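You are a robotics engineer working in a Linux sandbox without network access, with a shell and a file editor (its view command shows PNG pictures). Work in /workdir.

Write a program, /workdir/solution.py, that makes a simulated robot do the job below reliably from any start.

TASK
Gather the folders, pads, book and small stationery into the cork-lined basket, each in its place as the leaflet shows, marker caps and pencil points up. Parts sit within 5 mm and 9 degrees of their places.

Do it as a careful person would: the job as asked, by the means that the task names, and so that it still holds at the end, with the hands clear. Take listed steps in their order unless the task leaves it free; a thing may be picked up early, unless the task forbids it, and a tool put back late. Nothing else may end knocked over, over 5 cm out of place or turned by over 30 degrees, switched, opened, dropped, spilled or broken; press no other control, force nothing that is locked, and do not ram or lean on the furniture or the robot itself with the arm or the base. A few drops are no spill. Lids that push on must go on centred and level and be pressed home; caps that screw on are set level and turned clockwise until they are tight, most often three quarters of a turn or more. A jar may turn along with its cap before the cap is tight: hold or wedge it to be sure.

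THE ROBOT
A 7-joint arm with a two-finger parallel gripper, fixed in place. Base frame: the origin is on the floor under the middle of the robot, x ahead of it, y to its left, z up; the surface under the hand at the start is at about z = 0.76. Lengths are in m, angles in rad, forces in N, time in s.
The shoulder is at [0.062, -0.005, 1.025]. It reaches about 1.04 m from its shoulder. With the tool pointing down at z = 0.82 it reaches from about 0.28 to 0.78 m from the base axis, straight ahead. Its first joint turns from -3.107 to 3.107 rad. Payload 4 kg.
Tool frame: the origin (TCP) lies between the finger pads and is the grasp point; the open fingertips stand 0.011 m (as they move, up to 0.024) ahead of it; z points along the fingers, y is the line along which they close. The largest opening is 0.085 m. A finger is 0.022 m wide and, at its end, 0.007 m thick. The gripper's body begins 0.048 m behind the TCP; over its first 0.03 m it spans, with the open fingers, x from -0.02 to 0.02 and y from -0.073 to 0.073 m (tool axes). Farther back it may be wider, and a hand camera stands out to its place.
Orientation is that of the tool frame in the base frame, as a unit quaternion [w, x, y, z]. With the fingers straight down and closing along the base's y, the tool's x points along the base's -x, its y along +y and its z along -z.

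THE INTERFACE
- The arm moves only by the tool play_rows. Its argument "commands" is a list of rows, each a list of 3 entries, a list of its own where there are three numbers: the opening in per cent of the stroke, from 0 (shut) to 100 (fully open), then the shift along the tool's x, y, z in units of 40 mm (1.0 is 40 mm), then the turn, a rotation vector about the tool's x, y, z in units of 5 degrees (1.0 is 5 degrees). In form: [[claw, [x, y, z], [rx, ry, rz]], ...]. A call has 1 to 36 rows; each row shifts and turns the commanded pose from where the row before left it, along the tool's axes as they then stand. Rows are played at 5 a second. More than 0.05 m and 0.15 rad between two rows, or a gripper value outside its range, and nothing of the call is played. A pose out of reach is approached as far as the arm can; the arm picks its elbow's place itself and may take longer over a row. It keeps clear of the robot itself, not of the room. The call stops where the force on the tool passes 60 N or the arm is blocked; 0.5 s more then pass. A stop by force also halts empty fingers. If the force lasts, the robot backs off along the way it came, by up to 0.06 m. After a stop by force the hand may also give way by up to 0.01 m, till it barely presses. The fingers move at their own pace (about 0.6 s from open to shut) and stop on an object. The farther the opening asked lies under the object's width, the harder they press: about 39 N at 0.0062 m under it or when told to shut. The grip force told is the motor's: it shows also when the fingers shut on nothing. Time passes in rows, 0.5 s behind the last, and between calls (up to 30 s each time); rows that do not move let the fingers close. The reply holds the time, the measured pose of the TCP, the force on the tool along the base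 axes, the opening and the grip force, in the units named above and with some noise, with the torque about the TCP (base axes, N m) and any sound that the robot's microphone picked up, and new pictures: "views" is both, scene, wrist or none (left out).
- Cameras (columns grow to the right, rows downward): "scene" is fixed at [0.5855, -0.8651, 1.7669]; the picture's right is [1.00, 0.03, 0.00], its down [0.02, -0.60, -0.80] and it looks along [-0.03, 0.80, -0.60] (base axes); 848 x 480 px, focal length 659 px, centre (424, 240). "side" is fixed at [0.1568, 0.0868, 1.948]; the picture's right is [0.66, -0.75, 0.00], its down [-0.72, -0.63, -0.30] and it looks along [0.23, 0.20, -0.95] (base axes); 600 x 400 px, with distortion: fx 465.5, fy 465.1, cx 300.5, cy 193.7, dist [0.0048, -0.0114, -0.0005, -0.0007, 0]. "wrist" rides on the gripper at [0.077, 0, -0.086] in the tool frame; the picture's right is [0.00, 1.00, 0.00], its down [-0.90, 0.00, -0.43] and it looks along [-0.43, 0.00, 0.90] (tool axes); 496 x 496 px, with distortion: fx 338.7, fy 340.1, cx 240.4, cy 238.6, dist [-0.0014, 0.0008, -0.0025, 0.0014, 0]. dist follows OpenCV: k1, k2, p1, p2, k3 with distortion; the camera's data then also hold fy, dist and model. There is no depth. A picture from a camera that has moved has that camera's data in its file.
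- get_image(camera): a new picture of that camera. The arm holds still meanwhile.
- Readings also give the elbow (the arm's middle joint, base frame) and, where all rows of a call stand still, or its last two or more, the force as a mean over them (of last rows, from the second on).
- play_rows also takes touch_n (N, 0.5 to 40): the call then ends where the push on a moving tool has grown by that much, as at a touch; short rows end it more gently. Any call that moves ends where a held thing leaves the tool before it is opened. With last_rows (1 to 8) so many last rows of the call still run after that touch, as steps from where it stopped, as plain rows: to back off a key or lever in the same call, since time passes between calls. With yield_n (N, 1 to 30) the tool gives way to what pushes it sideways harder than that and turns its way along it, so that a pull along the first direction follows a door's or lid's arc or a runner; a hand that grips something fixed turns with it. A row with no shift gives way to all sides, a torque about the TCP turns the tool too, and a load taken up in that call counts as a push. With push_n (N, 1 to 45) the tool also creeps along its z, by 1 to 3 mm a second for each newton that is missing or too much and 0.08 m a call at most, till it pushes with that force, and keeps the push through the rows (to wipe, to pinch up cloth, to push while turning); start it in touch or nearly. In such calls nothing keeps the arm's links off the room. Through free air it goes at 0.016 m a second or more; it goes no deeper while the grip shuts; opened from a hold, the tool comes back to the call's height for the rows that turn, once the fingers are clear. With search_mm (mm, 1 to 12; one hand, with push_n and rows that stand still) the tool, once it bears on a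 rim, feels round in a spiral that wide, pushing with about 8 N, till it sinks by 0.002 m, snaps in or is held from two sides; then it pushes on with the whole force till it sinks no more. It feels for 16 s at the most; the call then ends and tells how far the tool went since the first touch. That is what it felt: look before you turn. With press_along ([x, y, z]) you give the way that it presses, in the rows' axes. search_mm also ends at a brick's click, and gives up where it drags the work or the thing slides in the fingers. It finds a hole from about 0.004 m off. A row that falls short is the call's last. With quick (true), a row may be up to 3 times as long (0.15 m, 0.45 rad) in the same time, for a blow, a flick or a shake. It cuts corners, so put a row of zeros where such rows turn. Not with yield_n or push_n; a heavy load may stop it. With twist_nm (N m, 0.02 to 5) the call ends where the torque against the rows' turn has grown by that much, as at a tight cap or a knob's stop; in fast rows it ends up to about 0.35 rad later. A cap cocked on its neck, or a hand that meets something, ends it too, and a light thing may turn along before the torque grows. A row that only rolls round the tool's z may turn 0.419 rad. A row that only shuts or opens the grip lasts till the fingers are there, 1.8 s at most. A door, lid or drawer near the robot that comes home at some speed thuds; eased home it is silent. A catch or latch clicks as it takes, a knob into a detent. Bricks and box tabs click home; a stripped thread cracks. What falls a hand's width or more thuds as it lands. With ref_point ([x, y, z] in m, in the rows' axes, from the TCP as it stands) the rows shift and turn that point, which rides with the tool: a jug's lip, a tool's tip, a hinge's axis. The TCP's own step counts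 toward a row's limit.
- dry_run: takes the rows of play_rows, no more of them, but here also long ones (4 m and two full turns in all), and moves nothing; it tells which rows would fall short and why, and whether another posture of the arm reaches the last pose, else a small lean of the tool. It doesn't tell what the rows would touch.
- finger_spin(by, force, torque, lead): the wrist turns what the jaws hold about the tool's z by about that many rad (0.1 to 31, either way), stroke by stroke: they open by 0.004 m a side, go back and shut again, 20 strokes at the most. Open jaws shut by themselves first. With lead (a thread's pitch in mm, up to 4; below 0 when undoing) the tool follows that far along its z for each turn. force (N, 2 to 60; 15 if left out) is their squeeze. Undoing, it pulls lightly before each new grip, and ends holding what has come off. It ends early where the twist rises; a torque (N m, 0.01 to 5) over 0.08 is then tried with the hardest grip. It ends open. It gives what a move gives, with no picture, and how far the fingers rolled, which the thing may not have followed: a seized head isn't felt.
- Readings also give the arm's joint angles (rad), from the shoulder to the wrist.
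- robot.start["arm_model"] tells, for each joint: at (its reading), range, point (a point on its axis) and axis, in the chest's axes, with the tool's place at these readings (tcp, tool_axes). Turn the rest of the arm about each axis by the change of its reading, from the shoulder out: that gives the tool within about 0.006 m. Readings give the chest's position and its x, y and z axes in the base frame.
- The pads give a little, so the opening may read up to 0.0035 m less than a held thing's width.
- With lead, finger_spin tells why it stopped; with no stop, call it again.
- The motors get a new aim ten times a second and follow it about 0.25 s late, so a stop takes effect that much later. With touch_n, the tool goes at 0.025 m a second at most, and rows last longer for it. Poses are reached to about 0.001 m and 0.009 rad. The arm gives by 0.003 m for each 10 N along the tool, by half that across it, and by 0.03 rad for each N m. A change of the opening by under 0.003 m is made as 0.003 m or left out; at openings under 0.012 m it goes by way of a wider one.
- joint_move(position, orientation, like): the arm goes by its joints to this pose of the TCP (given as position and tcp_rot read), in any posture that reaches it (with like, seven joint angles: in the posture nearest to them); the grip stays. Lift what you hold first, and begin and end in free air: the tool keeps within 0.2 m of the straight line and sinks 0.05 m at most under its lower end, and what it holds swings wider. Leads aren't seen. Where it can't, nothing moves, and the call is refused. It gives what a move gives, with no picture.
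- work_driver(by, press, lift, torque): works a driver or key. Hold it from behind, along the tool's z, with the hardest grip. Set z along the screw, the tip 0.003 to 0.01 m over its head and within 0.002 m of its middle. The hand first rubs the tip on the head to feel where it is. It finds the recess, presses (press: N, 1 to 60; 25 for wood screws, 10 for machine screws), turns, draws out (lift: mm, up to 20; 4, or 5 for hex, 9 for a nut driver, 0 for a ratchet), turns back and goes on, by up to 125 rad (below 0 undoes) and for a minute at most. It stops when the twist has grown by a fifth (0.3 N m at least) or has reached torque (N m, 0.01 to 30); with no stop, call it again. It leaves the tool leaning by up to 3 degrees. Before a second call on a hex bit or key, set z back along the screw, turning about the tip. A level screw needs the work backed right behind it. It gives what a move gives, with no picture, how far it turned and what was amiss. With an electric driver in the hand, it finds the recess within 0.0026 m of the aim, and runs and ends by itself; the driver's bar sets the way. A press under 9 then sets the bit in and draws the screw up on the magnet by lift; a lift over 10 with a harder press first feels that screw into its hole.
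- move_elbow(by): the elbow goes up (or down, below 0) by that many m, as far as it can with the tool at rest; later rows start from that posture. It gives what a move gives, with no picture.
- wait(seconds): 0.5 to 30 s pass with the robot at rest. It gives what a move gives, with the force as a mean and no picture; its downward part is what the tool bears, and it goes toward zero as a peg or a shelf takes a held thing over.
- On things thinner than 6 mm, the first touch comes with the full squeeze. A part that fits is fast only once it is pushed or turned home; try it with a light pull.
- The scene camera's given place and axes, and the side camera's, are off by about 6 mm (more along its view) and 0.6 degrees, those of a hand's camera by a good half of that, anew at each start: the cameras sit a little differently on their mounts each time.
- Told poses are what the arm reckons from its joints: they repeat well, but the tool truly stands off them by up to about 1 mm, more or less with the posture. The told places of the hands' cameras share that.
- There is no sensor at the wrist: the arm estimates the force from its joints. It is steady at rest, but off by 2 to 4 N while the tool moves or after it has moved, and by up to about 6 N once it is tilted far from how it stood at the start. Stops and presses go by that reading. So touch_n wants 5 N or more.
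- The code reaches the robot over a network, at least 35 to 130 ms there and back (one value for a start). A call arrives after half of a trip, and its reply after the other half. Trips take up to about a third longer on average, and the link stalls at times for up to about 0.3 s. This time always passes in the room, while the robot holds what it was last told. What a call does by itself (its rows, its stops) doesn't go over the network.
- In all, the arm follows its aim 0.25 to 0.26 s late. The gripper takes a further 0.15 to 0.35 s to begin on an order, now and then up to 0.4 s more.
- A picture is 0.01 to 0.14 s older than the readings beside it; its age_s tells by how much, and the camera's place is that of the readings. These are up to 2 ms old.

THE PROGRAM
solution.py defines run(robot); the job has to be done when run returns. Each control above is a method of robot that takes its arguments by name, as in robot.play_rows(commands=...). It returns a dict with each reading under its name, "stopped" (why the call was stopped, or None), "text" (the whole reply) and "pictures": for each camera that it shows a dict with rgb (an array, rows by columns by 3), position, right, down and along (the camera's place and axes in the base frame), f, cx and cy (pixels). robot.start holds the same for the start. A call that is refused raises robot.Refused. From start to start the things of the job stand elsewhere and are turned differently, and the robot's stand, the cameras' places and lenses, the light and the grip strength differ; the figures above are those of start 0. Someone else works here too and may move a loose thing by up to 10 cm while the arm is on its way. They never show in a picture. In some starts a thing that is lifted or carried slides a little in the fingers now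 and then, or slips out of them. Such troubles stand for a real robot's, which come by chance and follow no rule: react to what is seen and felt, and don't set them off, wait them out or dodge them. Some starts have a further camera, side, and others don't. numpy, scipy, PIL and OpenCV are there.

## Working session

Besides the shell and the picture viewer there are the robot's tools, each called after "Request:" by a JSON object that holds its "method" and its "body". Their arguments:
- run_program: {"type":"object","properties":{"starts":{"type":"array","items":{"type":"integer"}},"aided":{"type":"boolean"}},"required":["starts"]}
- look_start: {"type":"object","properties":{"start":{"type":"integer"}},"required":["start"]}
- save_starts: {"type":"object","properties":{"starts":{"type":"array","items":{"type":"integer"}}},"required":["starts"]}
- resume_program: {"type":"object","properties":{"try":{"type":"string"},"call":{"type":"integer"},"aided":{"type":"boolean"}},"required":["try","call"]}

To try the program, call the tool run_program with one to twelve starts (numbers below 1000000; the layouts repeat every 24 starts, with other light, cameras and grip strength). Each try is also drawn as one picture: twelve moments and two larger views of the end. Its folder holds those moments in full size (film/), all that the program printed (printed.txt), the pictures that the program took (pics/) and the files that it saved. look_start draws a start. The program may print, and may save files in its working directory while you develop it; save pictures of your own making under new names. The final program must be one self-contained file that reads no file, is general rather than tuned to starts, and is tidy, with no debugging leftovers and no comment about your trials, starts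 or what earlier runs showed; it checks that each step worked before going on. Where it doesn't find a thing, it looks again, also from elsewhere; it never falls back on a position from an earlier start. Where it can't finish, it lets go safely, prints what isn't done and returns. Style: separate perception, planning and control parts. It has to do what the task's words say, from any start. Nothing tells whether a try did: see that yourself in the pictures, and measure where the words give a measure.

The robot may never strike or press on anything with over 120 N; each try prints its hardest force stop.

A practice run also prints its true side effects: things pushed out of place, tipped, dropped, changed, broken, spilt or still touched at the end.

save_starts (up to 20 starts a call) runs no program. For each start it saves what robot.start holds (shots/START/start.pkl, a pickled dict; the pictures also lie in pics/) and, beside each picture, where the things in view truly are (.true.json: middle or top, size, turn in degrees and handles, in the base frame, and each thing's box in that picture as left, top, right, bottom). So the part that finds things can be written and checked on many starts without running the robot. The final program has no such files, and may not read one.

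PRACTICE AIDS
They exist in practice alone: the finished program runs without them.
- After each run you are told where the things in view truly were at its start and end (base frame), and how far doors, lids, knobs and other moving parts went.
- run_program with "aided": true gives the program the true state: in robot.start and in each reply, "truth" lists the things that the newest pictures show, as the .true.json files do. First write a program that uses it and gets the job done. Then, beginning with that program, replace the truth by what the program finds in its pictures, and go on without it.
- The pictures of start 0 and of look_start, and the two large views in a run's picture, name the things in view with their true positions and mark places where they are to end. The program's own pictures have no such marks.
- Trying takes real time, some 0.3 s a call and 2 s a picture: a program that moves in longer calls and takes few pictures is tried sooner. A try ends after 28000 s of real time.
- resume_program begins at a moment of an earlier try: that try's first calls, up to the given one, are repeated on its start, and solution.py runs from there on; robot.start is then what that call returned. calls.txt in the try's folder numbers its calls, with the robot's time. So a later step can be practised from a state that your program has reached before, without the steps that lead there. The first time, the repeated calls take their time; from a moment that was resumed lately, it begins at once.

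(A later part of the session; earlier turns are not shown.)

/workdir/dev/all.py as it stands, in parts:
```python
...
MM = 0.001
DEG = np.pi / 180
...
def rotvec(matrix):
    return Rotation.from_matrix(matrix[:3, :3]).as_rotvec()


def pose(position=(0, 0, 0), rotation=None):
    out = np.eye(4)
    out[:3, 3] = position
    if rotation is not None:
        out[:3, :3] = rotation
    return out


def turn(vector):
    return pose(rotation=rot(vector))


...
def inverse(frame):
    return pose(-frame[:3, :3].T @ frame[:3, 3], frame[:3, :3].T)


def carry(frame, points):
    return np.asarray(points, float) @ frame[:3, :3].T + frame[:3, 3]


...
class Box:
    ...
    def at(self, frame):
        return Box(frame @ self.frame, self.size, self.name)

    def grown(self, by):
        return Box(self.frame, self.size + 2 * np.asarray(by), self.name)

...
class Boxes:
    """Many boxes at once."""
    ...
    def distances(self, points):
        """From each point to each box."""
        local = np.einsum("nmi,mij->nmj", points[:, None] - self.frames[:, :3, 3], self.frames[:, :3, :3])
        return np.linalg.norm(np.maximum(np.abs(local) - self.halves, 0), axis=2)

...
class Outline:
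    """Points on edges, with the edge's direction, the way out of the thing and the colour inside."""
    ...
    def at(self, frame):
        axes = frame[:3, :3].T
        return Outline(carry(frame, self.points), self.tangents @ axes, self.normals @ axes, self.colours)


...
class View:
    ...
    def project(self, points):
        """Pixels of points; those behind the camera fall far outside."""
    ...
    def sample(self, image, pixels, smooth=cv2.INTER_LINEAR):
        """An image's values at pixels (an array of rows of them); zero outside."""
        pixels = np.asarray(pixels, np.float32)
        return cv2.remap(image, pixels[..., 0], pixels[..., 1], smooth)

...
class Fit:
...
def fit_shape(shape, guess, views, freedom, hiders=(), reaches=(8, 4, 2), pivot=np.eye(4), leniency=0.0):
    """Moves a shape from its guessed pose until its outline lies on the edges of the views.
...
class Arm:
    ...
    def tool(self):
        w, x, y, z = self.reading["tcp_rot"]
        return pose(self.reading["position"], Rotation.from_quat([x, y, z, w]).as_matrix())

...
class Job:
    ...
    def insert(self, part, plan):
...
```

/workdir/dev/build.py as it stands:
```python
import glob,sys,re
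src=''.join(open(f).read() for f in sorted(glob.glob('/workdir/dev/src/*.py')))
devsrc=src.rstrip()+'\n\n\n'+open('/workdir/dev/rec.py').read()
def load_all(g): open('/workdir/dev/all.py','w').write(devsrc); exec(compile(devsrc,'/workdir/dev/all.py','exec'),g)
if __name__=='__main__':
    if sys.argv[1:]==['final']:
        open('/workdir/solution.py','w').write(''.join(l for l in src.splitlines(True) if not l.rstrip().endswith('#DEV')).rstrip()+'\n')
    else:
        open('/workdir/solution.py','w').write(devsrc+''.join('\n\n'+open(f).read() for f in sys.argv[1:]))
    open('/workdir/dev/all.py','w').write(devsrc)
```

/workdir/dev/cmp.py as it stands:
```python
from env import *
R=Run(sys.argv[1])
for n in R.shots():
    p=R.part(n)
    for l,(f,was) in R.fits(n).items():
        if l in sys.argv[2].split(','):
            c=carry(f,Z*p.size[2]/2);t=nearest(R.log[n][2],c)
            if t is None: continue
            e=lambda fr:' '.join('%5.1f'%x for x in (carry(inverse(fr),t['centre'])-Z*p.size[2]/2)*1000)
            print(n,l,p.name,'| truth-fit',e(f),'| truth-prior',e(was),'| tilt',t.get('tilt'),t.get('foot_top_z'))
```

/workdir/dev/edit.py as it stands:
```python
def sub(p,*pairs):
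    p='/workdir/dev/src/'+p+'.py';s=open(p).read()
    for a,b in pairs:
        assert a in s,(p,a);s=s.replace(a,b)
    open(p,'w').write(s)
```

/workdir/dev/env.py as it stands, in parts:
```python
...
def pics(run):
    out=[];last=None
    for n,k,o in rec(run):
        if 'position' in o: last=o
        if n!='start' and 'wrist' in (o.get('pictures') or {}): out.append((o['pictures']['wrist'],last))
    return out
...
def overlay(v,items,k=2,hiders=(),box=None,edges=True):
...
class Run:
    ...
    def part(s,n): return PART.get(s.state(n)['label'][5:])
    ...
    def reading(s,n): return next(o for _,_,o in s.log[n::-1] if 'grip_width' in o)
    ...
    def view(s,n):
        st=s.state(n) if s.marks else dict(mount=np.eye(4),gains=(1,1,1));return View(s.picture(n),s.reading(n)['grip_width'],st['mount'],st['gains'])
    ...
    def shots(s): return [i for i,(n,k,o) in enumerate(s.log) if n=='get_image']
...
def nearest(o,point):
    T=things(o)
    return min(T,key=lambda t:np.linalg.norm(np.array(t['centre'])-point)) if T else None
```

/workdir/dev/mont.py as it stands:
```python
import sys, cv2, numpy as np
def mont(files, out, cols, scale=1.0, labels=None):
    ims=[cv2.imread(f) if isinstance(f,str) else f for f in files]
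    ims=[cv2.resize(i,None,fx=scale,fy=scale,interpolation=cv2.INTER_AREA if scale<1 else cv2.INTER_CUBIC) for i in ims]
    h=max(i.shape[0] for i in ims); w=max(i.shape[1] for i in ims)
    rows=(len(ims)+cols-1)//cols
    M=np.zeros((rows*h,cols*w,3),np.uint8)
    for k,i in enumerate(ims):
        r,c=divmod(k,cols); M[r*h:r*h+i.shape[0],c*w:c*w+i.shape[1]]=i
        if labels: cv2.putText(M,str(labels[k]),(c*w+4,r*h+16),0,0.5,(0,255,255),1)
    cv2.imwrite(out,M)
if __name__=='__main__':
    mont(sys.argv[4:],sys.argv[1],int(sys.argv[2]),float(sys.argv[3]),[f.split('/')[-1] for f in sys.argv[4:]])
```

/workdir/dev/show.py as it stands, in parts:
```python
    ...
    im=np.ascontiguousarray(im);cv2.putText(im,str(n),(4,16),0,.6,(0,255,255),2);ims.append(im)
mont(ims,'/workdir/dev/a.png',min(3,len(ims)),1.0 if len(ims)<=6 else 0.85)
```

```bash
cd /workdir && cat runs/010_start4/trace.txt | grep -v STOP | cut -c1-120 | grep -E "====|plan|insert|seated|grip" | awk '{$1="";printf "%s;",$0} /seated/{print ""}' | sed 's/wall [0-9]* cpu [0-9]*//; s/offset 0.0 0.0//' | cut -c1-300
```

```text
 ==== manila folder t=66 ; plan cost 0.3 short 0.0 lean 0.0; grip width 5.9 want 6.0 force 0.6 0.6 0.0; insert  sunk 47.2 force 0.8 0.4 -1.9 stopped False; seated sup 0.79 n 73 d -0.3 0.1 15.7 r -0.2 0.8 -0.3;
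 ==== payroll folder t=120 ; plan cost 1.7 short 0.0 lean 0.0; grip width 5.9 want 6.0 force -1.2 -0.3 -1.1; insert  sunk 47.7 force 0.0 0.1 -1.2 stopped False; seated sup 0.66 n 97 d -0.0 -0.3 -33.9 r 1.4 -0.3 -0.2;
 ==== blue steno pad t=174 ; plan cost 2.1 short 0.0 lean 0.0; grip width 8.1 want 8.0 force 1.3 0.7 -0.1; insert  sunk 30.6 force 0.4 0.5 0.7 stopped True; seated sup 0.57 n 91 d 0.2 -0.0 -1.0 r 0.4 1.0 -0.0;
 ==== yellow steno pad t=218 ; plan cost 2.2 short 0.0 lean 0.0; grip width 8.1 want 8.0 force 2.4 0.8 0.4; insert  sunk 31.2 force -0.7 0.3 -0.6 stopped True; seated sup 0.16 n 85 d -0.3 3.9 8.8 r -0.4 -0.4 -3.1;
 ==== black notebook t=261 ; plan cost 3.8 short 9.0 lean 0.0; grip width 8.1 want 8.0 force 0.6 -0.7 -0.8; insert  sunk 39.3 force 0.6 0.9 -0.7 stopped False; seated sup 0.60 n 97 d -0.4 -0.1 -16.2 r 0.3 -1.0 -0.0;
 ==== red notebook t=303 ; plan cost 3.8 short 9.0 lean 0.0; grip width 8.1 want 8.0 force 0.0 0.3 -0.5; insert  sunk 38.7 force 1.9 0.6 -2.2 stopped False; seated sup 0.63 n 100 d -0.6 -0.0 -2.5 r -0.1 -0.1 0.1;
 ==== battery pack t=347 ; plan cost 1.7 short 0.0 lean 0.0; grip width 64.0 want 62.0 force -1.8 -0.9 -0.6; insert  sunk 27.8 force 0.5 -0.7 1.6 stopped False; seated sup 0.81 n 95 d -0.2 -0.2 0.7 r -0.1 0.0 1.0;
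 ==== book t=392 ; plan cost 2.7 short 2.0 lean 0.0; grip width 15.9 want 16.0 force 0.9 0.8 0.4; insert  sunk 40.6 force 1.2 1.0 -0.9 stopped False; seated sup 0.60 n 91 d -1.2 -0.1 -3.6 r 0.3 0.4 -0.3;
 ==== left pencil t=445 ; plan cost 2.3 short 0.0 lean 0.0; grip width 7.3 want 7.4 force 0.3 0.8 0.8; insert  sunk 42.6 force 0.0 -5.5 0.3 stopped False; seated sup 0.48 n 99 d 1.3 -0.0 1.8 r -0.3 1.5 -0.4;
 ==== right pencil t=503 ; plan cost 1.9 short 0.0 lean 0.0; grip width 8.1 want 7.4 force 0.1 1.4 -0.2; insert  sunk 43.0 force -0.1 -4.0 0.7 stopped False; seated sup 0.61 n 107 d 4.7 -0.9 8.6 r 2.4 4.0 -0.6;
 ==== red marker t=570 ; plan cost 3.2 short 0.0 lean 0.0; grip width 15.7 want 16.0 force 0.6 0.4 0.8; insert  sunk 37.1 force 0.0 -5.2 3.4 stopped False; seated sup 0.79 n 79 d 1.2 0.6 3.7 r 0.3 0.3 -0.8;
 ==== green marker t=637 ; plan cost 2.1 short 0.0 lean 0.0; grip width 15.7 want 16.0 force 0.0 0.2 0.4; insert  sunk 37.5 force 0.6 -4.2 3.9 stopped False; seated sup 0.89 n 82 d 0.9 -0.0 2.4 r 0.1 0.1 -0.7;
 ==== blue marker t=704 ; plan cost 1.0 short 0.0 lean 0.0; grip width 15.1 want 16.0 force 1.5 1.1 -0.2; insert  sunk 37.7 force 0.7 -4.2 4.1 stopped False; seated sup 0.84 n 81 d 1.5 -0.5 5.9 r 0.5 1.1 -0.5;
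 ==== yellow stapler t=769 ; plan cost 8.7 short 2.6 lean 6.0; grip width 22.4 want 22.0 force 0.9 0.1 -0.1; insert  sunk 6.9 force 0.3 -0.5 -0.8 stopped False; seated sup 0.96 n 38 d -0.5 -0.2 0.5 r -1.9 -0.3 0.3;
 ==== red stapler t=821 ; plan cost 8.2 short 4.9 lean 18.0; grip width 21.9 want 22.0 force 0.4 0.7 0.4; insert  sunk 4.6 force 0.3 -1.0 -0.7 stopped False; seated sup 0.78 n 54 d -0.3 1.0 3.4 r -1.8 -0.4 -0.0;
 ==== teal charger t=865 ; plan cost 3.8 short 0.0 lean 0.0; grip width 24.0 want 24.0 force -0.1 1.1 -0.2; insert  sunk 14.7 force 0.7 -0.2 -0.6 stopped False; seated sup 0.83 n 56 d 0.8 -0.8 1.6 r -0.6 0.1 0.1;
 ==== grey charger t=902 ; plan cost 0.4 short 2.0 lean 0.0; grip width 24.0 want 24.0 force 0.1 0.5 0.2; insert  sunk 12.0 force 0.3 1.6 -0.7 stopped False; seated sup 0.85 n 52 d 1.1 0.3 -0.2 r 0.1 -0.3 -0.3;
 ==== glue stick t=947 ; plan cost 0.0 short 0.0 lean 0.0; grip width 20.8 want 21.0 force 1.4 0.6 0.1; insert  sunk 29.0 force 0.8 -0.3 1.6 stopped False; seated sup 0.87 n 34 d -0.9 -1.7 3.2 r -0.5 -0.3 0.2;
 ==== pink cube t=997 ; plan cost 3.1 short 6.0 lean 0.0; grip width 44.8 want 45.0 force -0.4 -0.2 -0.3; insert  sunk 8.5 force 1.1 1.1 0.3 stopped False; seated sup 0.86 n 62 d 1.1 0.0 -2.2 r -0.7 -0.2 -0.7;
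 ==== staple box t=1041 ; plan cost 2.1 short 6.0 lean 0.0; grip width 20.0 want 20.0 force 1.0 0.5 0.7; insert  sunk 8.7 force 1.8 -0.2 -1.0 stopped False; seated sup 0.95 n 69 d 0.9 -0.2 0.6 r -0.3 -0.4 0.0;
 ==== end t=1094 ;
```

```bash
cd /workdir && grep -n -A14 "==== blue steno" runs/010_start4/trace.txt | cut -c1-150 | head -24; for s in 1 2 4 7 9 10; do echo -n "$s: "; grep -E "====|insert" runs/010_start$s/trace.txt | grep -A1 steno | grep insert | awk '{printf "%s %s; ", $7,$NF}'; echo; done
```

```text
26:  74 ==== blue steno pad t=174 wall 197 cpu 10
27-  74 plan cost 2.1 short 0.0 lean 0.0
28-  78 track sup 0.72 n 93 d 0.9 -0.7 -0.0 r -0.1 0.0 0.1
29-  81 grip width 8.1 want 8.0 force 1.3 0.7 -0.1
30-  88 basket sup 0.96 n 485 d -0.8 0.1 -0.5 r -0.0 -0.0 0.0
31-  90 STOP call play_rows why stopped in row 27: the force on the tool changed by as much as was ask force 0.4 0.5 0.7
32-  90 insert offset 0.0 0.0 sunk 30.6 force 0.4 0.5 0.7 stopped True
33-  93 seated sup 0.57 n 91 d 0.2 -0.0 -1.0 r 0.4 1.0 -0.0
34-  93 ==== yellow steno pad t=218 wall 245 cpu 11
35-  93 plan cost 2.2 short 0.0 lean 0.0
36-  97 track sup 0.76 n 93 d 0.5 1.9 -0.1 r 0.5 0.0 0.1
37- 100 grip width 8.1 want 8.0 force 2.4 0.8 0.4
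38- 106 basket sup 0.94 n 534 d 0.3 0.1 0.5 r -0.0 0.0 -0.0
39- 108 STOP call play_rows why stopped in row 27: the force on the tool changed by as much as was ask force -0.7 0.3 -0.6
40- 108 insert offset 0.0 0.0 sunk 31.2 force -0.7 0.3 -0.6 stopped True
1: 48.1 False; 48.8 False; 
2: 48.3 False; 44.8 False; 
4: 30.6 True; 31.2 True; 
7: 48.5 False; 45.5 False; 
9: 47.4 False; 40.9 False; 
10: 37.1 True; 40.9 False; 
```

```bash
cd /workdir && python3 dev/follow.py 010_start4 80 93 | cut -c1-170; python3 - <<'E'
import sys; sys.path.insert(0,'dev')
from env import *
R=Run('010_start4')
for n in (89,90,91): print(n,R.log[n][2].get('text','')[:600].replace('\n',' | '))
E
```

```text
80 p t190.1 w21.9 g0 z0.990 | tool - | seat -364.1 -125.9 -2.9 | tilt 0 F 1.3 0.7 -0.2 M 0.03 0.11 -0.01 
81 p t191.5 w8.1 g27 z0.990 | tool -9.4 0.6 118.4 | seat -364.1 -125.9 -2.9 | tilt 0 F 1.3 0.7 -0.1 M 0.03 0.11 -0.05 
83 p t194.0 w8.1 g26 z1.035 | tool -8.7 0.7 118.3 | seat -363.1 -125.9 42.1 | tilt 1 F 0.9 -0.3 -3.4 M 0.20 0.11 -0.03 
84 p t196.6 w8.1 g27 z1.166 | tool -8.6 0.6 117.8 | seat -334.0 -166.8 173.1 | tilt 1 F 0.8 0.4 -3.7 M 0.02 0.21 0.11 
85 j t198.4 w8.1 g26 z1.166 | tool -9.5 0.6 118.1 | seat -192.1 -76.5 173.0 | tilt 1 F -0.5 1.1 -1.7 M -0.02 -0.17 -0.10 
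86 j t200.4 w8.1 g27 z1.166 | tool -8.5 1.0 118.0 | seat -12.2 -49.1 172.9 | tilt 0 F 0.8 0.7 -2.3 M 0.07 0.33 -0.04 
87 p t206.1 w8.1 g27 z1.054 | tool -8.8 0.4 117.9 | seat -2.3 -0.1 60.9 | tilt 0 F 0.6 -1.1 -2.5 M 0.23 0.16 0.08 
89 p t207.7 w8.1 g27 z1.054 | tool -8.9 0.7 118.1 | seat -2.3 -0.1 60.9 | tilt 0 F 0.7 -1.1 -2.6 M 0.22 0.17 0.09 
90 p t213.7 w8.1 g27 z1.011 | tool -8.6 0.7 117.9 | seat -2.4 1.8 17.9 | tilt 0 F 0.4 0.5 0.7 M -0.06 0.11 -0.04 row 27: the force on the tool changed b
91 p t214.9 w14.3 g0 z1.011 | tool - | seat 1.6 -1.2 -0.1 | tilt 0 F 0.3 1.0 0.8 M -0.24 0.04 -0.13 
92 p t217.5 w14.3 g0 z1.066 | tool - | seat 1.6 -1.2 -0.1 | tilt 0 F 0.2 0.2 -2.6 M 0.09 -0.08 0.01 
89 time: 207.7 | position: [0.5514, -0.1179, 1.0541] | tcp_rot: [0.001, -0.707, 0.707, -0.001] | wrist_force: [0.7, -1.1, -2.6] | moment: [0.22, 0.17, 0.09] | grip_width: 0.0081 | grip_force: 27.0 | joint angles: [-0.218, 0.475, 0.035, 1.21, -0.017, 1.457, -1.319] | elbow: [0.2472, -0.0468, 1.399] | joints allow a turn about the tool's z of: [1.92, -5.061] | chest position: [-0.0002, 0.0, 1.0249] | chest axes: [[1.0, 0.0, 0.0], [0.0, 1.0, 0.0], [0.0, 0.0, 1.0]]
90 time: 213.7 | position: [0.5527, -0.1176, 1.0109] | tcp_rot: [0.003, -0.707, 0.707, -0.003] | wrist_force: [0.4, 0.5, 0.7] | moment: [-0.06, 0.11, -0.04] | grip_width: 0.0081 | grip_force: 26.8 | joint angles: [-0.215, 0.49, 0.038, 1.323, -0.021, 1.319, -1.318] | elbow: [0.2531, -0.0479, 1.3961] | joints allow a turn about the tool's z of: [1.92, -5.236] | chest position: [-0.0002, 0.0, 1.0249] | chest axes: [[1.0, 0.0, 0.0], [0.0, 1.0, 0.0], [0.0, 0.0, 1.0]] | stopped in row 27: the force on the tool changed by as much as was asked; the commanded pose now lies on the row's line, as far along as the tool got
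91 time: 214.9 | position: [0.5523, -0.1175, 1.0112] | tcp_rot: [0.002, 0.707, -0.707, 0.001] | wrist_force: [0.3, 1.0, 0.8] | mean force: [0.38, 1.05, 0.87] | moment: [-0.24, 0.04, -0.13] | grip_width: 0.0143 | grip_force: 0.0 | joint angles: [-0.209, 0.496, 0.04, 1.312, -0.014, 1.335, -1.321] | elbow: [0.2551, -0.047, 1.395] | joints allow a turn about the tool's z of: [1.92, -5.236] | chest position: [-0.0002, 0.0, 1.0249] | chest axes: [[1.0, 0.0, 0.0], [0.0, 1.0, 0.0], [0.0, 0.0, 1.0]]
```

```bash
cd /workdir && cat > dev/pairs.py <<'E'
from env import *
# pairs.py run:n ... : picture after grip n and the next one (hover), central strip, enlarged
ims=[]
for a in sys.argv[1:]:
    r,n=a.split(':');R=Run(r);S=[m for m in R.shots() if m>=int(n) and 'wrist' in R.log[m][2]['pictures']][:2]
    for m in S:
        v=R.view(m);im=overlay(v,[],2)[:, 2*190:2*290].copy();cv2.putText(im,str(m),(4,16),0,.6,(0,255,255),2);ims.append(im)
cv2.imwrite('/workdir/dev/a.png',np.hstack(ims))
E
python3 dev/pairs.py 010_start6:43 010_start5:65 010_start8:138 010_start10:84
```

```text
(no output)
```

View /workdir/dev/a.png

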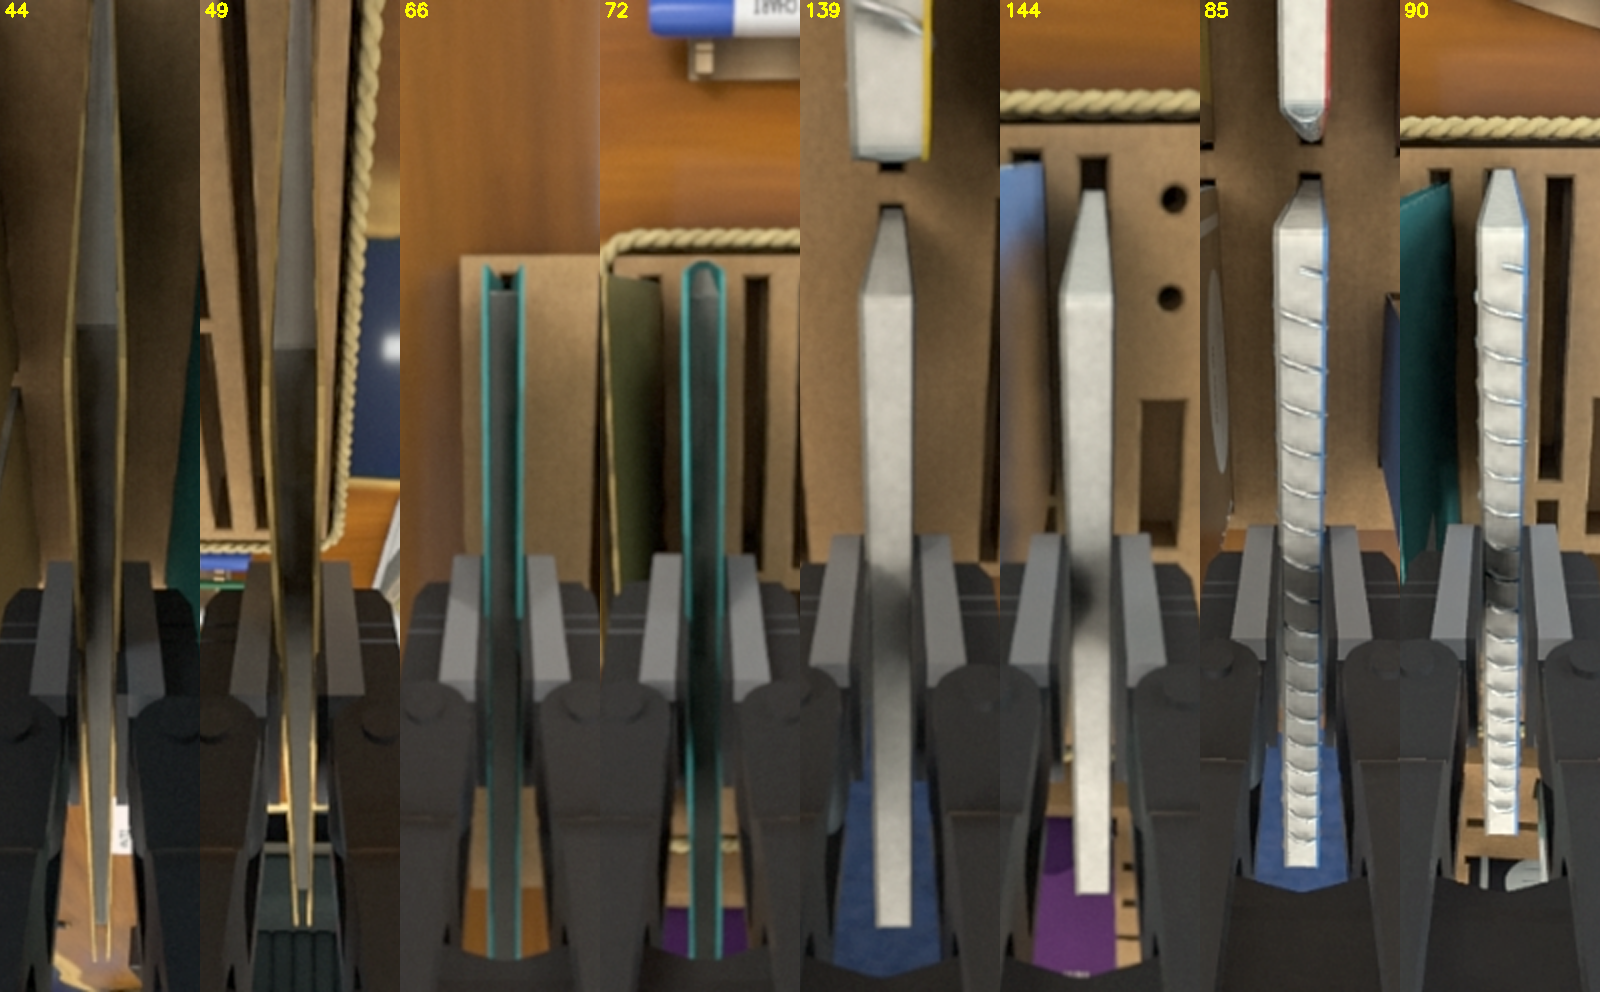

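```bash
cd /workdir && grep -E "====|grip w" runs/010_start10/trace.txt | cut -c1-40 | paste - - | awk '{printf "%s %s %s: %s | ", $3,$4,$5,$(NF-6)}' | cut -c1-10; grep -E "grip w" runs/010_start10/trace.txt | awk '{printf "%s ",$1}'; echo; python3 - <<'E'
import sys; sys.path.insert(0,'dev')
from env import *
R=Run('010_start10');ims=[]
for n in (175,215,263,326,347):
    S=[m for m in R.shots() if m>=n and 'wrist' in R.log[m][2]['pictures']][:2]
    col=[]
    for m in S:
        v=R.view(m);im=overlay(v,[],1)[:, 90:390].copy();cv2.putText(im,str(m),(4,16),0,.6,(0,255,255),2);col.append(im)
    ims.append(np.vstack(col))
cv2.imwrite('dev/a.png',np.hstack(ims))
E
python3 dev/cmp.py 010_start4 track | cut -c1-130 | head -24
```

```text
manila fol
47 66 84 105 123 142 157 175 196 215 242 263 284 305 326 347 368 
39 track manila folder | truth-fit  -0.3   0.8   0.5 | truth-prior  -0.3   0.5   0.5 | tilt 2 [0.765, 0.99]
59 track payroll folder | truth-fit   0.1   0.7   0.6 | truth-prior  -0.2   0.6   0.5 | tilt 2 [0.765, 0.99]
78 track blue steno pad | truth-fit  -1.5   0.9  -0.0 | truth-prior  -0.6   0.4  -0.0 | tilt 0 [0.765, 0.979]
97 track yellow steno pad | truth-fit  -0.8   0.1   0.1 | truth-prior  -0.3   0.9  -0.0 | tilt 0 [0.765, 0.979]
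115 track black notebook | truth-fit  -0.8  -0.3  -0.5 | truth-prior  -0.4   0.9  -0.5 | tilt 0 [0.765, 0.96]
134 track red notebook | truth-fit  -0.4  -0.5  -0.4 | truth-prior   0.2   1.1  -0.5 | tilt 0 [0.765, 0.96]
152 track battery pack | truth-fit   0.6  -0.4  -1.1 | truth-prior   0.2   0.4  -0.0 | tilt 0 [0.765, 0.875]
172 track book | truth-fit   1.6  -0.1  -0.4 | truth-prior   0.9   0.7  -0.5 | tilt 0 [0.765, 0.94]
191 track left pencil | truth-fit   0.0   1.7   1.6 | truth-prior   0.0   1.9   0.3 | tilt 90 [0.774, 0.784]
212 track right pencil | truth-fit   0.0   1.0   0.8 | truth-prior   0.0   0.9  -0.2 | tilt 90 [0.774, 0.784]
233 track red marker | truth-fit   0.1   0.4   0.9 | truth-prior   0.0  -0.1   0.5 | tilt 90 [0.773, 0.792]
254 track green marker | truth-fit   0.0   0.9   1.3 | truth-prior   0.0  -1.1   0.1 | tilt 90 [0.773, 0.792]
275 track blue marker | truth-fit   0.0   1.3   0.7 | truth-prior   0.0  -1.1  -0.1 | tilt 90 [0.773, 0.793]
297 track yellow stapler | truth-fit  -0.6   0.4  -0.7 | truth-prior   0.7   0.4  -0.5 | tilt 0 [0.76, 0.789]
315 track red stapler | truth-fit  -1.8  -0.4  -0.7 | truth-prior  -1.6  -0.4  -0.5 | tilt 0 [0.76, 0.789]
333 track teal charger | truth-fit  51.4 -137.3  39.7 | truth-prior  50.2 -137.1  40.0 | tilt 0 [0.807, 0.836]
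352 track grey charger | truth-fit  -0.7  -0.3   8.8 | truth-prior   0.4  -0.1   9.0 | tilt 0 [0.76, 0.821]
375 track glue stick | truth-fit 113.5 177.4  43.1 | truth-prior 112.8 177.3  43.2 | tilt 0 [0.778, 0.914]
393 track pink cube | truth-fit  52.1 312.7  65.1 | truth-prior  57.2 311.8  65.2 | tilt 0 [0.778, 0.914]
413 track staple box | truth-fit 135.8 288.6  66.7 | truth-prior 138.5 287.6  67.0 | tilt 0 [0.778, 0.914]
```

View /workdir/dev/a.png

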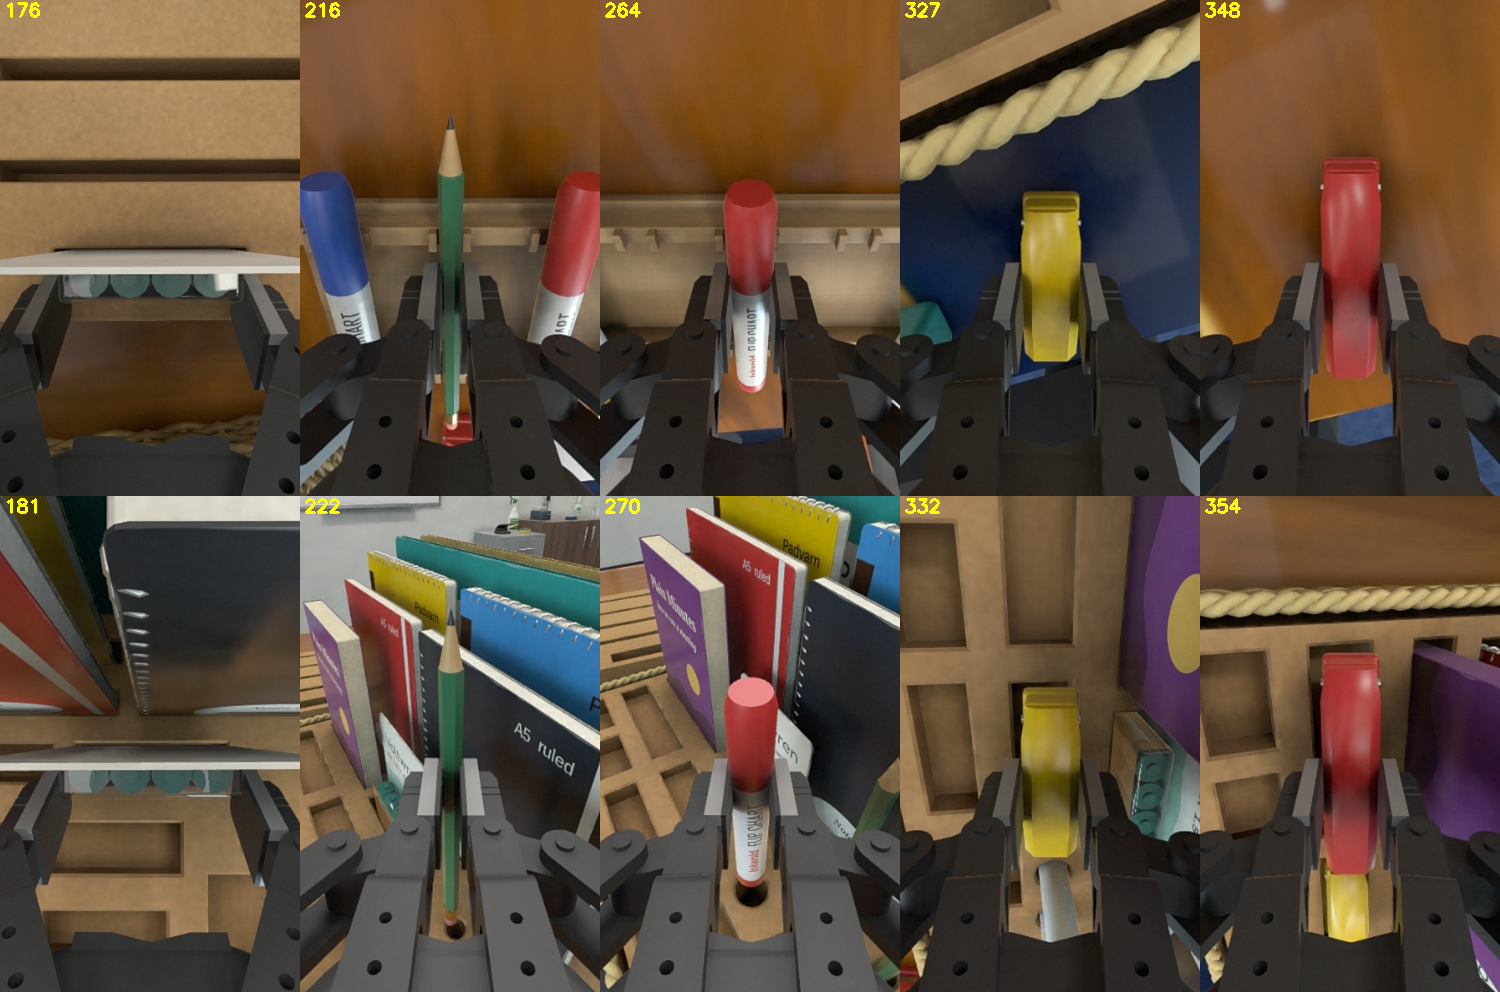

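```bash
cd /workdir && cat > dev/src/d4_grip.py <<'E'
class Imprint:
    """The edges that a part shows just after it is gripped. Later views tell by them how it has slid since."""

    FREEDOM = (0.006, 0.0005, 0.006, 0.005, 0.07, 0.005)  # along the tool's axes: it stays flat on the pads

    def __init__(self, part, view, hold):
        frame = view.tool @ hold
        eye = carry(inverse(frame), view.eye)
        mask = np.zeros_like(view.free)
        for body in part.bodies:
            corners = view.project(body.grown((2.5 * MM, 1 * MM, 2 * MM)).at(frame).corners())
            cv2.fillConvexPoly(mask, cv2.convexHull(np.round(corners).astype(np.int32)), 1)
        strength, normals = view.contrast(0.8)
        rows, columns = np.nonzero(mask & view.free & (strength > 4))
        pixels, normals, strength = np.c_[columns, rows].astype(float), normals[rows, columns], strength[rows, columns]
        before, after = (view.sample(view.contrast(0.8)[0], (pixels + side * normals)[None])[0] for side in (-1, 1))
        ridge = (strength >= before) & (strength > after)
        pixels += normals * (0.5 * (before - after) / np.minimum(before - 2 * strength + after, -1e-6))[:, None]
        crosswise = np.abs(normals[:, 1]) > 0.6
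        chosen = np.concatenate([spread_over(np.flatnonzero(ridge & group), 150) for group in (crosswise, ~crosswise)])
        pixels, normals = pixels[chosen], normals[chosen]

        axes = (inverse(frame) @ view.frame)[:3, :3].T
        rays = view.rays(pixels) @ axes
        depths = np.arange(0.03, 0.45, 1 * MM)
        gaps = Boxes(part.bodies).distances((eye + rays[:, None] * depths[:, None]).reshape(-1, 3)).min(1)
        points = eye + rays * depths[np.argmin(gaps.reshape(len(rays), -1), axis=1), None]
        normals = np.c_[normals, np.zeros(len(normals))]
        self.edges = Outline(points, np.cross(normals, Z) @ axes, normals @ axes, np.full(len(points), EDGE, object))
        self.crosswise = crosswise[chosen]
        self.contact = inverse(hold) @ pose(Z * 0.012)

    def outline(self, eye, spacing):
        return self.edges

    def agreement(self, view, frames, blur):
        """How well the edges, with the part at each of these poses, lie on those of a view."""
        total = 0
        for group, way in ((self.crosswise, 1), (~self.crosswise, 0)):
            points = self.edges.points[spread_over(np.flatnonzero(group), 60)]
            strength, normals = view.contrast(blur)
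            merit = np.float32(strength / (strength + 8 / blur) * np.abs(normals[..., way])) * view.free
            if len(points):
                placed = points @ frames[:, :3, :3].transpose(0, 2, 1) + frames[:, None, :3, 3]
                total = total + view.sample(merit, view.project(placed)).mean(1)
        return total

    def track(self, view, hold):
        """The part's pose in the tool frame now."""
        steps = np.array(list(itertools.product(*[np.arange(-14, 15)] * 3)))
        sizes = np.array([0.7 * MM, 0.8 * MM, 0.5 * DEG])
        slides = np.tile(np.eye(4), (len(steps), 1, 1))
        slides[:, :3, :3] = Rotation.from_rotvec(np.outer(steps[:, 2] * sizes[2], Y)).as_matrix()
        slides[:, [0, 2], 3] = steps[:, :2] * sizes[:2]
        frames = view.tool @ hold @ self.contact @ slides @ inverse(self.contact)
        penalty = 0.004 * np.linalg.norm(steps, axis=1)
        scores = self.agreement(view, frames, 1.6) - penalty
        fits = []
        for _ in range(4):
            best = np.argmax(scores)
            fit = fit_shape(self, frames[best], [view], self.FREEDOM, (), (3, 2, 1.5), self.contact, 1)
            fits.append((self.agreement(view, fit.frame[None], 0.8)[0] - penalty[best], fit))
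            scores[np.abs(steps - steps[best]).max(1) <= 3] = -np.inf
        fit = max(fits, key=lambda pair: pair[0])[1]
        return Fit(inverse(view.tool) @ fit.frame, fit.support, fit.count, fit.spread)


def spread_over(items, count):
    """At most so many of the items, evenly picked."""
    return items[np.linspace(0, len(items) - 1, min(count, len(items))).astype(int)]


E
python3 - <<'E'
import sys; sys.path.insert(0,'/workdir/dev')
from edit import sub
sub('c1_shapes',('''RELIEF = "relief"  # in place of a colour: brighter than what lies beside it
''','''RELIEF = "relief"  # in place of a colour: brighter than what lies beside it
EDGE = "edge"  # in place of a colour: any change will do
'''))
sub('d2_fits',('''        else:
            like = view.sample''','''        elif colour != EDGE:
            like = view.sample'''))
sub('d1_views',('''    def likeness(self, colour):''','''    def contrast(self, blur):
        """How fast the colour changes at each pixel, and in which direction."""
        if blur not in self.maps:
            smooth = cv2.GaussianBlur(self.rgb, (0, 0), blur)
            dx, dy = (cv2.Sobel(smooth, cv2.CV_32F, *order) / 8 for order in ((1, 0), (0, 1)))
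            difference, mixed = np.sum(dx * dx - dy * dy, axis=2), 2 * np.sum(dx * dy, axis=2)
            angle = np.arctan2(mixed, difference) / 2
            self.maps[blur] = np.hypot(difference, mixed) ** 0.5, np.dstack([np.cos(angle), np.sin(angle)])
        return self.maps[blur]

    def likeness(self, colour):'''))
E
cat > dev/t7.py <<'E'
from env import *
# t7.py runs... : the imprint tracker on recorded grips against the truth
def grips(R):
    for n,(c,k,o) in enumerate(R.log[:-1]):
        if c=='play_rows' and o.get('grip_force',0)>5 and o['grip_width']>.003 and R.reading(n-1)['grip_force']<5 and R.log[n+1][0]=='get_image':
            p=R.part(n);m=max(k[0] for k in R.snap if isinstance(k,tuple) and k[1]=='track' and k[0]<n)
            later=[]
            for j in range(n+2,len(R.log)):
                if R.reading(j)['grip_force']<5 or R.reading(j)['grip_width']<.003: break
                if R.log[j][0]=='get_image' and 'wrist' in R.log[j][2]['pictures']: later.append(j)
            f=R.snap[(m,'track')][0];v=R.view(n+1);h=inverse(v.tool)@f
            # the part lies flat between the pads
            a=2 if not p.turns else np.argmax(np.abs(h[1,:3]))
            if p.turns:
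                c=pose(Z*.012);w=np.cross(h[:3,a]*np.sign(h[1,a]),Y);h=c@turn(w)@inverse(c)@h
            h[1,3]-=carry(h,Z*p.size[2]/2)[1] if p.kind!='pack' else h[1,3]
            yield p,n+1,v,h,later
def centre(R,n,p,hold):
    T=R.view(n).tool;g=carry(T@hold,Z*p.size[2]/2);t=nearest(R.reading(n),g)
    return (carry(inverse(T),t['centre']),t.get('tilt')) if np.linalg.norm(t['centre']-g)<.025 else (np.full(3,np.nan),None)
if __name__=='__main__':
  for r in sys.argv[1:]:
    R=Run('010_start'+r if r.isdigit() else r);print('#',r)
    for p,n,v,h,later in grips(R):
        t=time.time();I=Imprint(p,v,h);c0,_=centre(R,n,p,h);now=h
        for j in later[:2]:
            f=I.track(R.view(j),now);now=f.frame;c1,tilt=centre(R,j,p,now)
            mid=(carry(now,Z*p.size[2]/2)-carry(h,Z*p.size[2]/2))*1000;foot=h[:3,:3].T@(now[:3,3]-h[:3,3])*1000
            ang=np.degrees(rotvec(now@inverse(h)))[1];tr=(c1-c0)*1000
            if np.abs(foot[:2]).max()>.5 or abs(foot[2])>1.2 or abs(ang)>.5 or np.abs(tr).max()>1.6 or f.support<.45:
                print('%-14s %d>%d sup %.2f n %d | mid %.1f %.1f true %.1f %.1f | ang %.1f tilt %s | foot %.1f %.1f %.1f | %.1fs'%(p.name[:14],n,j,f.support,f.count,mid[0],mid[2],tr[0],tr[2],ang,tilt,*foot,time.time()-t))
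E
python3 dev/t7.py 4 6 5 8 10 3
```

```text
# 4
manila folder  43>49 sup 0.64 n 218 | mid -1.1 -3.3 true -1.0 1.2 | ang -2.5 tilt 0 | foot -6.6 -0.1 3.2 | 0.6s
payroll folder 63>69 sup 0.70 n 196 | mid 5.0 5.8 true 1.6 -0.1 | ang 2.5 tilt 0 | foot -9.9 -0.4 -5.7 | 0.3s
blue steno pad 82>88 sup 0.77 n 300 | mid 0.8 -0.2 true -0.5 -0.4 | ang 0.3 tilt 0 | foot 1.4 -0.5 0.2 | 0.4s
yellow steno p 101>106 sup 0.78 n 300 | mid 0.3 -0.2 true -0.8 -0.2 | ang 0.1 tilt 0 | foot 0.4 0.8 0.2 | 0.4s
red notebook   138>143 sup 0.73 n 300 | mid 0.1 0.0 true 0.1 -0.7 | ang 0.1 tilt 1 | foot 0.2 0.9 -0.0 | 0.5s
book           176>181 sup 0.68 n 299 | mid 1.3 -0.9 true -1.6 1.0 | ang 0.7 tilt 0 | foot 2.3 -0.1 0.9 | 0.5s
red stapler    319>324 sup 0.59 n 300 | mid 0.3 -0.3 true -0.8 -0.4 | ang 0.5 tilt 19 | foot -0.4 0.0 0.3 | 0.4s
teal charger   337>342 sup 0.46 n 299 | mid -1.0 -0.4 true nan nan | ang -2.9 tilt None | foot -1.9 -0.0 0.7 | 0.5s
pink cube      397>403 sup 0.44 n 293 | mid -0.1 0.0 true nan nan | ang 0.2 tilt None | foot -0.0 0.2 -0.0 | 0.4s
# 6
manila folder  44>49 sup 0.73 n 174 | mid 1.1 9.6 true 7.3 2.9 | ang 1.9 tilt 3 | foot -1.4 -0.3 -9.3 | 0.4s
manila folder  44>71 sup 0.74 n 167 | mid 5.5 10.4 true 11.2 3.9 | ang 3.7 tilt 50 | foot -9.0 -0.4 -11.5 | 0.7s
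payroll folder 94>102 sup 0.59 n 200 | mid 5.3 5.3 true 2.3 0.2 | ang 2.8 tilt 25 | foot -10.7 1.1 -5.2 | 0.3s
payroll folder 94>106 sup 0.49 n 199 | mid 12.0 4.8 true 10.6 10.9 | ang 6.1 tilt 7 | foot -24.0 -0.0 -4.1 | 0.6s
# 5
manila folder  47>52 sup 0.69 n 229 | mid -0.3 -5.6 true -0.2 0.8 | ang -2.6 tilt 0 | foot -6.4 -0.1 5.6 | 0.3s
payroll folder 66>72 sup 0.68 n 230 | mid 4.4 2.3 true 4.4 5.1 | ang 0.6 tilt 3 | foot 5.9 -0.2 -1.5 | 0.5s
payroll folder 66>92 sup 0.58 n 229 | mid 6.8 7.2 true 6.0 6.3 | ang 4.4 tilt 19 | foot 16.7 -0.2 -5.6 | 0.8s
blue steno pad 141>147 sup 0.73 n 300 | mid 0.6 -0.5 true 0.5 0.2 | ang 0.2 tilt 0 | foot 1.0 0.7 0.5 | 0.4s
yellow steno p 175>201 sup 0.73 n 299 | mid -1.8 0.6 true -0.8 -1.0 | ang -0.8 tilt 25 | foot -3.4 -0.2 -0.6 | 0.7s
# 8
manila folder  46>51 sup 0.68 n 168 | mid -0.3 2.6 true -1.2 0.1 | ang 0.4 tilt 0 | foot 2.2 0.5 -2.2 | 0.3s
payroll folder 65>70 sup 0.73 n 199 | mid -1.4 -3.2 true 1.2 0.2 | ang -0.6 tilt 0 | foot 1.4 -0.3 3.5 | 0.4s
blue steno pad 83>88 sup 0.77 n 299 | mid -1.3 0.8 true -0.9 0.2 | ang -0.6 tilt 1 | foot -2.4 0.3 -0.8 | 0.4s
black notebook 139>144 sup 0.59 n 292 | mid 9.1 -2.3 true 2.8 6.6 | ang 4.3 tilt 2 | foot 16.4 0.4 2.6 | 0.4s
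black notebook 139>165 sup 0.55 n 293 | mid 8.2 -2.6 true 0.7 6.1 | ang 3.6 tilt 25 | foot 14.3 0.7 2.8 | 0.7s
# 10
manila folder  48>53 sup 0.80 n 191 | mid 0.6 0.4 true 1.6 1.1 | ang 0.3 tilt 0 | foot -1.1 -0.5 -0.5 | 0.3s
payroll folder 67>72 sup 0.79 n 175 | mid 1.2 1.3 true 1.8 1.0 | ang 0.6 tilt 1 | foot -1.8 -0.4 -1.7 | 0.3s
blue steno pad 85>90 sup 0.74 n 298 | mid -12.4 7.1 true 1.1 7.8 | ang -5.6 tilt 1 | foot -22.9 -0.5 -6.6 | 0.5s
blue steno pad 85>92 sup 0.76 n 298 | mid -12.4 7.3 true 1.5 7.4 | ang -5.6 tilt 1 | foot -22.8 -0.6 -6.8 | 0.9s
black notebook 124>130 sup 0.71 n 297 | mid 0.1 -0.0 true -1.6 0.9 | ang -0.0 tilt 0 | foot 0.0 -0.3 0.0 | 0.4s
red notebook   158>163 sup 0.74 n 300 | mid -0.8 -0.0 true -1.1 -0.7 | ang -0.5 tilt 0 | foot -1.7 -0.0 -0.1 | 0.4s
battery pack   176>181 sup 0.70 n 300 | mid 0.0 -0.0 true 1.2 0.7 | ang -0.0 tilt 3 | foot 0.1 0.0 0.0 | 0.5s
book           197>202 sup 0.65 n 300 | mid 0.4 -0.2 true -1.2 0.1 | ang 0.2 tilt 0 | foot 0.7 0.1 0.2 | 0.4s
left pencil    216>224 sup 0.75 n 233 | mid -0.0 0.1 true -1.9 0.9 | ang 0.0 tilt 1 | foot 0.2 0.1 -0.1 | 0.7s
right pencil   243>249 sup 0.61 n 295 | mid -0.0 -0.1 true -0.5 1.9 | ang -0.0 tilt 0 | foot -0.1 -0.1 -0.0 | 0.4s
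red marker     264>270 sup 0.65 n 296 | mid -0.5 0.6 true -0.8 2.8 | ang 0.7 tilt 1 | foot 1.2 0.4 -0.7 | 0.5s
yellow stapler 327>332 sup 0.64 n 300 | mid -0.0 0.2 true -0.8 0.4 | ang 0.2 tilt 6 | foot -0.0 -0.1 -0.2 | 0.4s
red stapler    348>354 sup 0.63 n 299 | mid 1.1 3.0 true -0.1 -0.6 | ang -9.8 tilt 18 | foot 1.3 -0.1 -2.8 | 0.4s
red stapler    348>356 sup 0.69 n 299 | mid 1.3 3.5 true -0.4 -0.7 | ang -11.8 tilt 18 | foot 1.7 -0.2 -3.2 | 0.8s
teal charger   369>375 sup 0.64 n 300 | mid 0.7 -0.3 true nan nan | ang 1.7 tilt None | foot 1.4 -0.1 -0.1 | 0.4s
teal charger   369>382 sup 0.64 n 298 | mid 1.6 -1.7 true nan nan | ang 2.4 tilt None | foot 3.1 0.1 0.6 | 0.8s
# 3
manila folder  45>51 sup 0.64 n 297 | mid -4.7 2.7 true 6.6 -1.5 | ang -0.5 tilt 3 | foot 6.3 -0.6 0.9 | 0.4s
```

```bash
cd /workdir && cat > dev/t7v.py <<'E'
from t7 import *
ims=[]
for a in sys.argv[1:]:
    r,n0=a.split(':');R=Run('010_start'+r if r.isdigit() else r)
    for p,n,v,h,later in grips(R):
        if n!=int(n0): continue
        I=Imprint(p,v,h);v1=R.view(later[0]);f=I.track(v1,h)
        for w,fr,m in((v,v.tool@h,n),(v1,v1.tool@f.frame,later[0])):
            k=3;im=cv2.resize(np.uint8(255*np.clip(w.rgb[:,:,::-1]/255,0,1)**0.6),None,fx=k,fy=k,interpolation=cv2.INTER_CUBIC)
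            for (x,y),c in zip(w.project(carry(fr,I.edges.points)),I.crosswise): cv2.circle(im,(int(round((x+.5)*k-.5)),int(round((y+.5)*k-.5))),1,(255,0,255) if c else (0,255,0),-1)
            cx=int(w.centre[0]);im=im[:330*k,(cx-30)*k:(cx+30)*k].copy();cv2.putText(im,str(m),(4,16),0,.6,(0,255,255),2);ims.append(im)
cv2.imwrite('/workdir/dev/a.png',np.hstack(ims))
E
cd dev && python3 t7v.py 4:43 4:63 8:139 10:85
```

```text
(no output)
```

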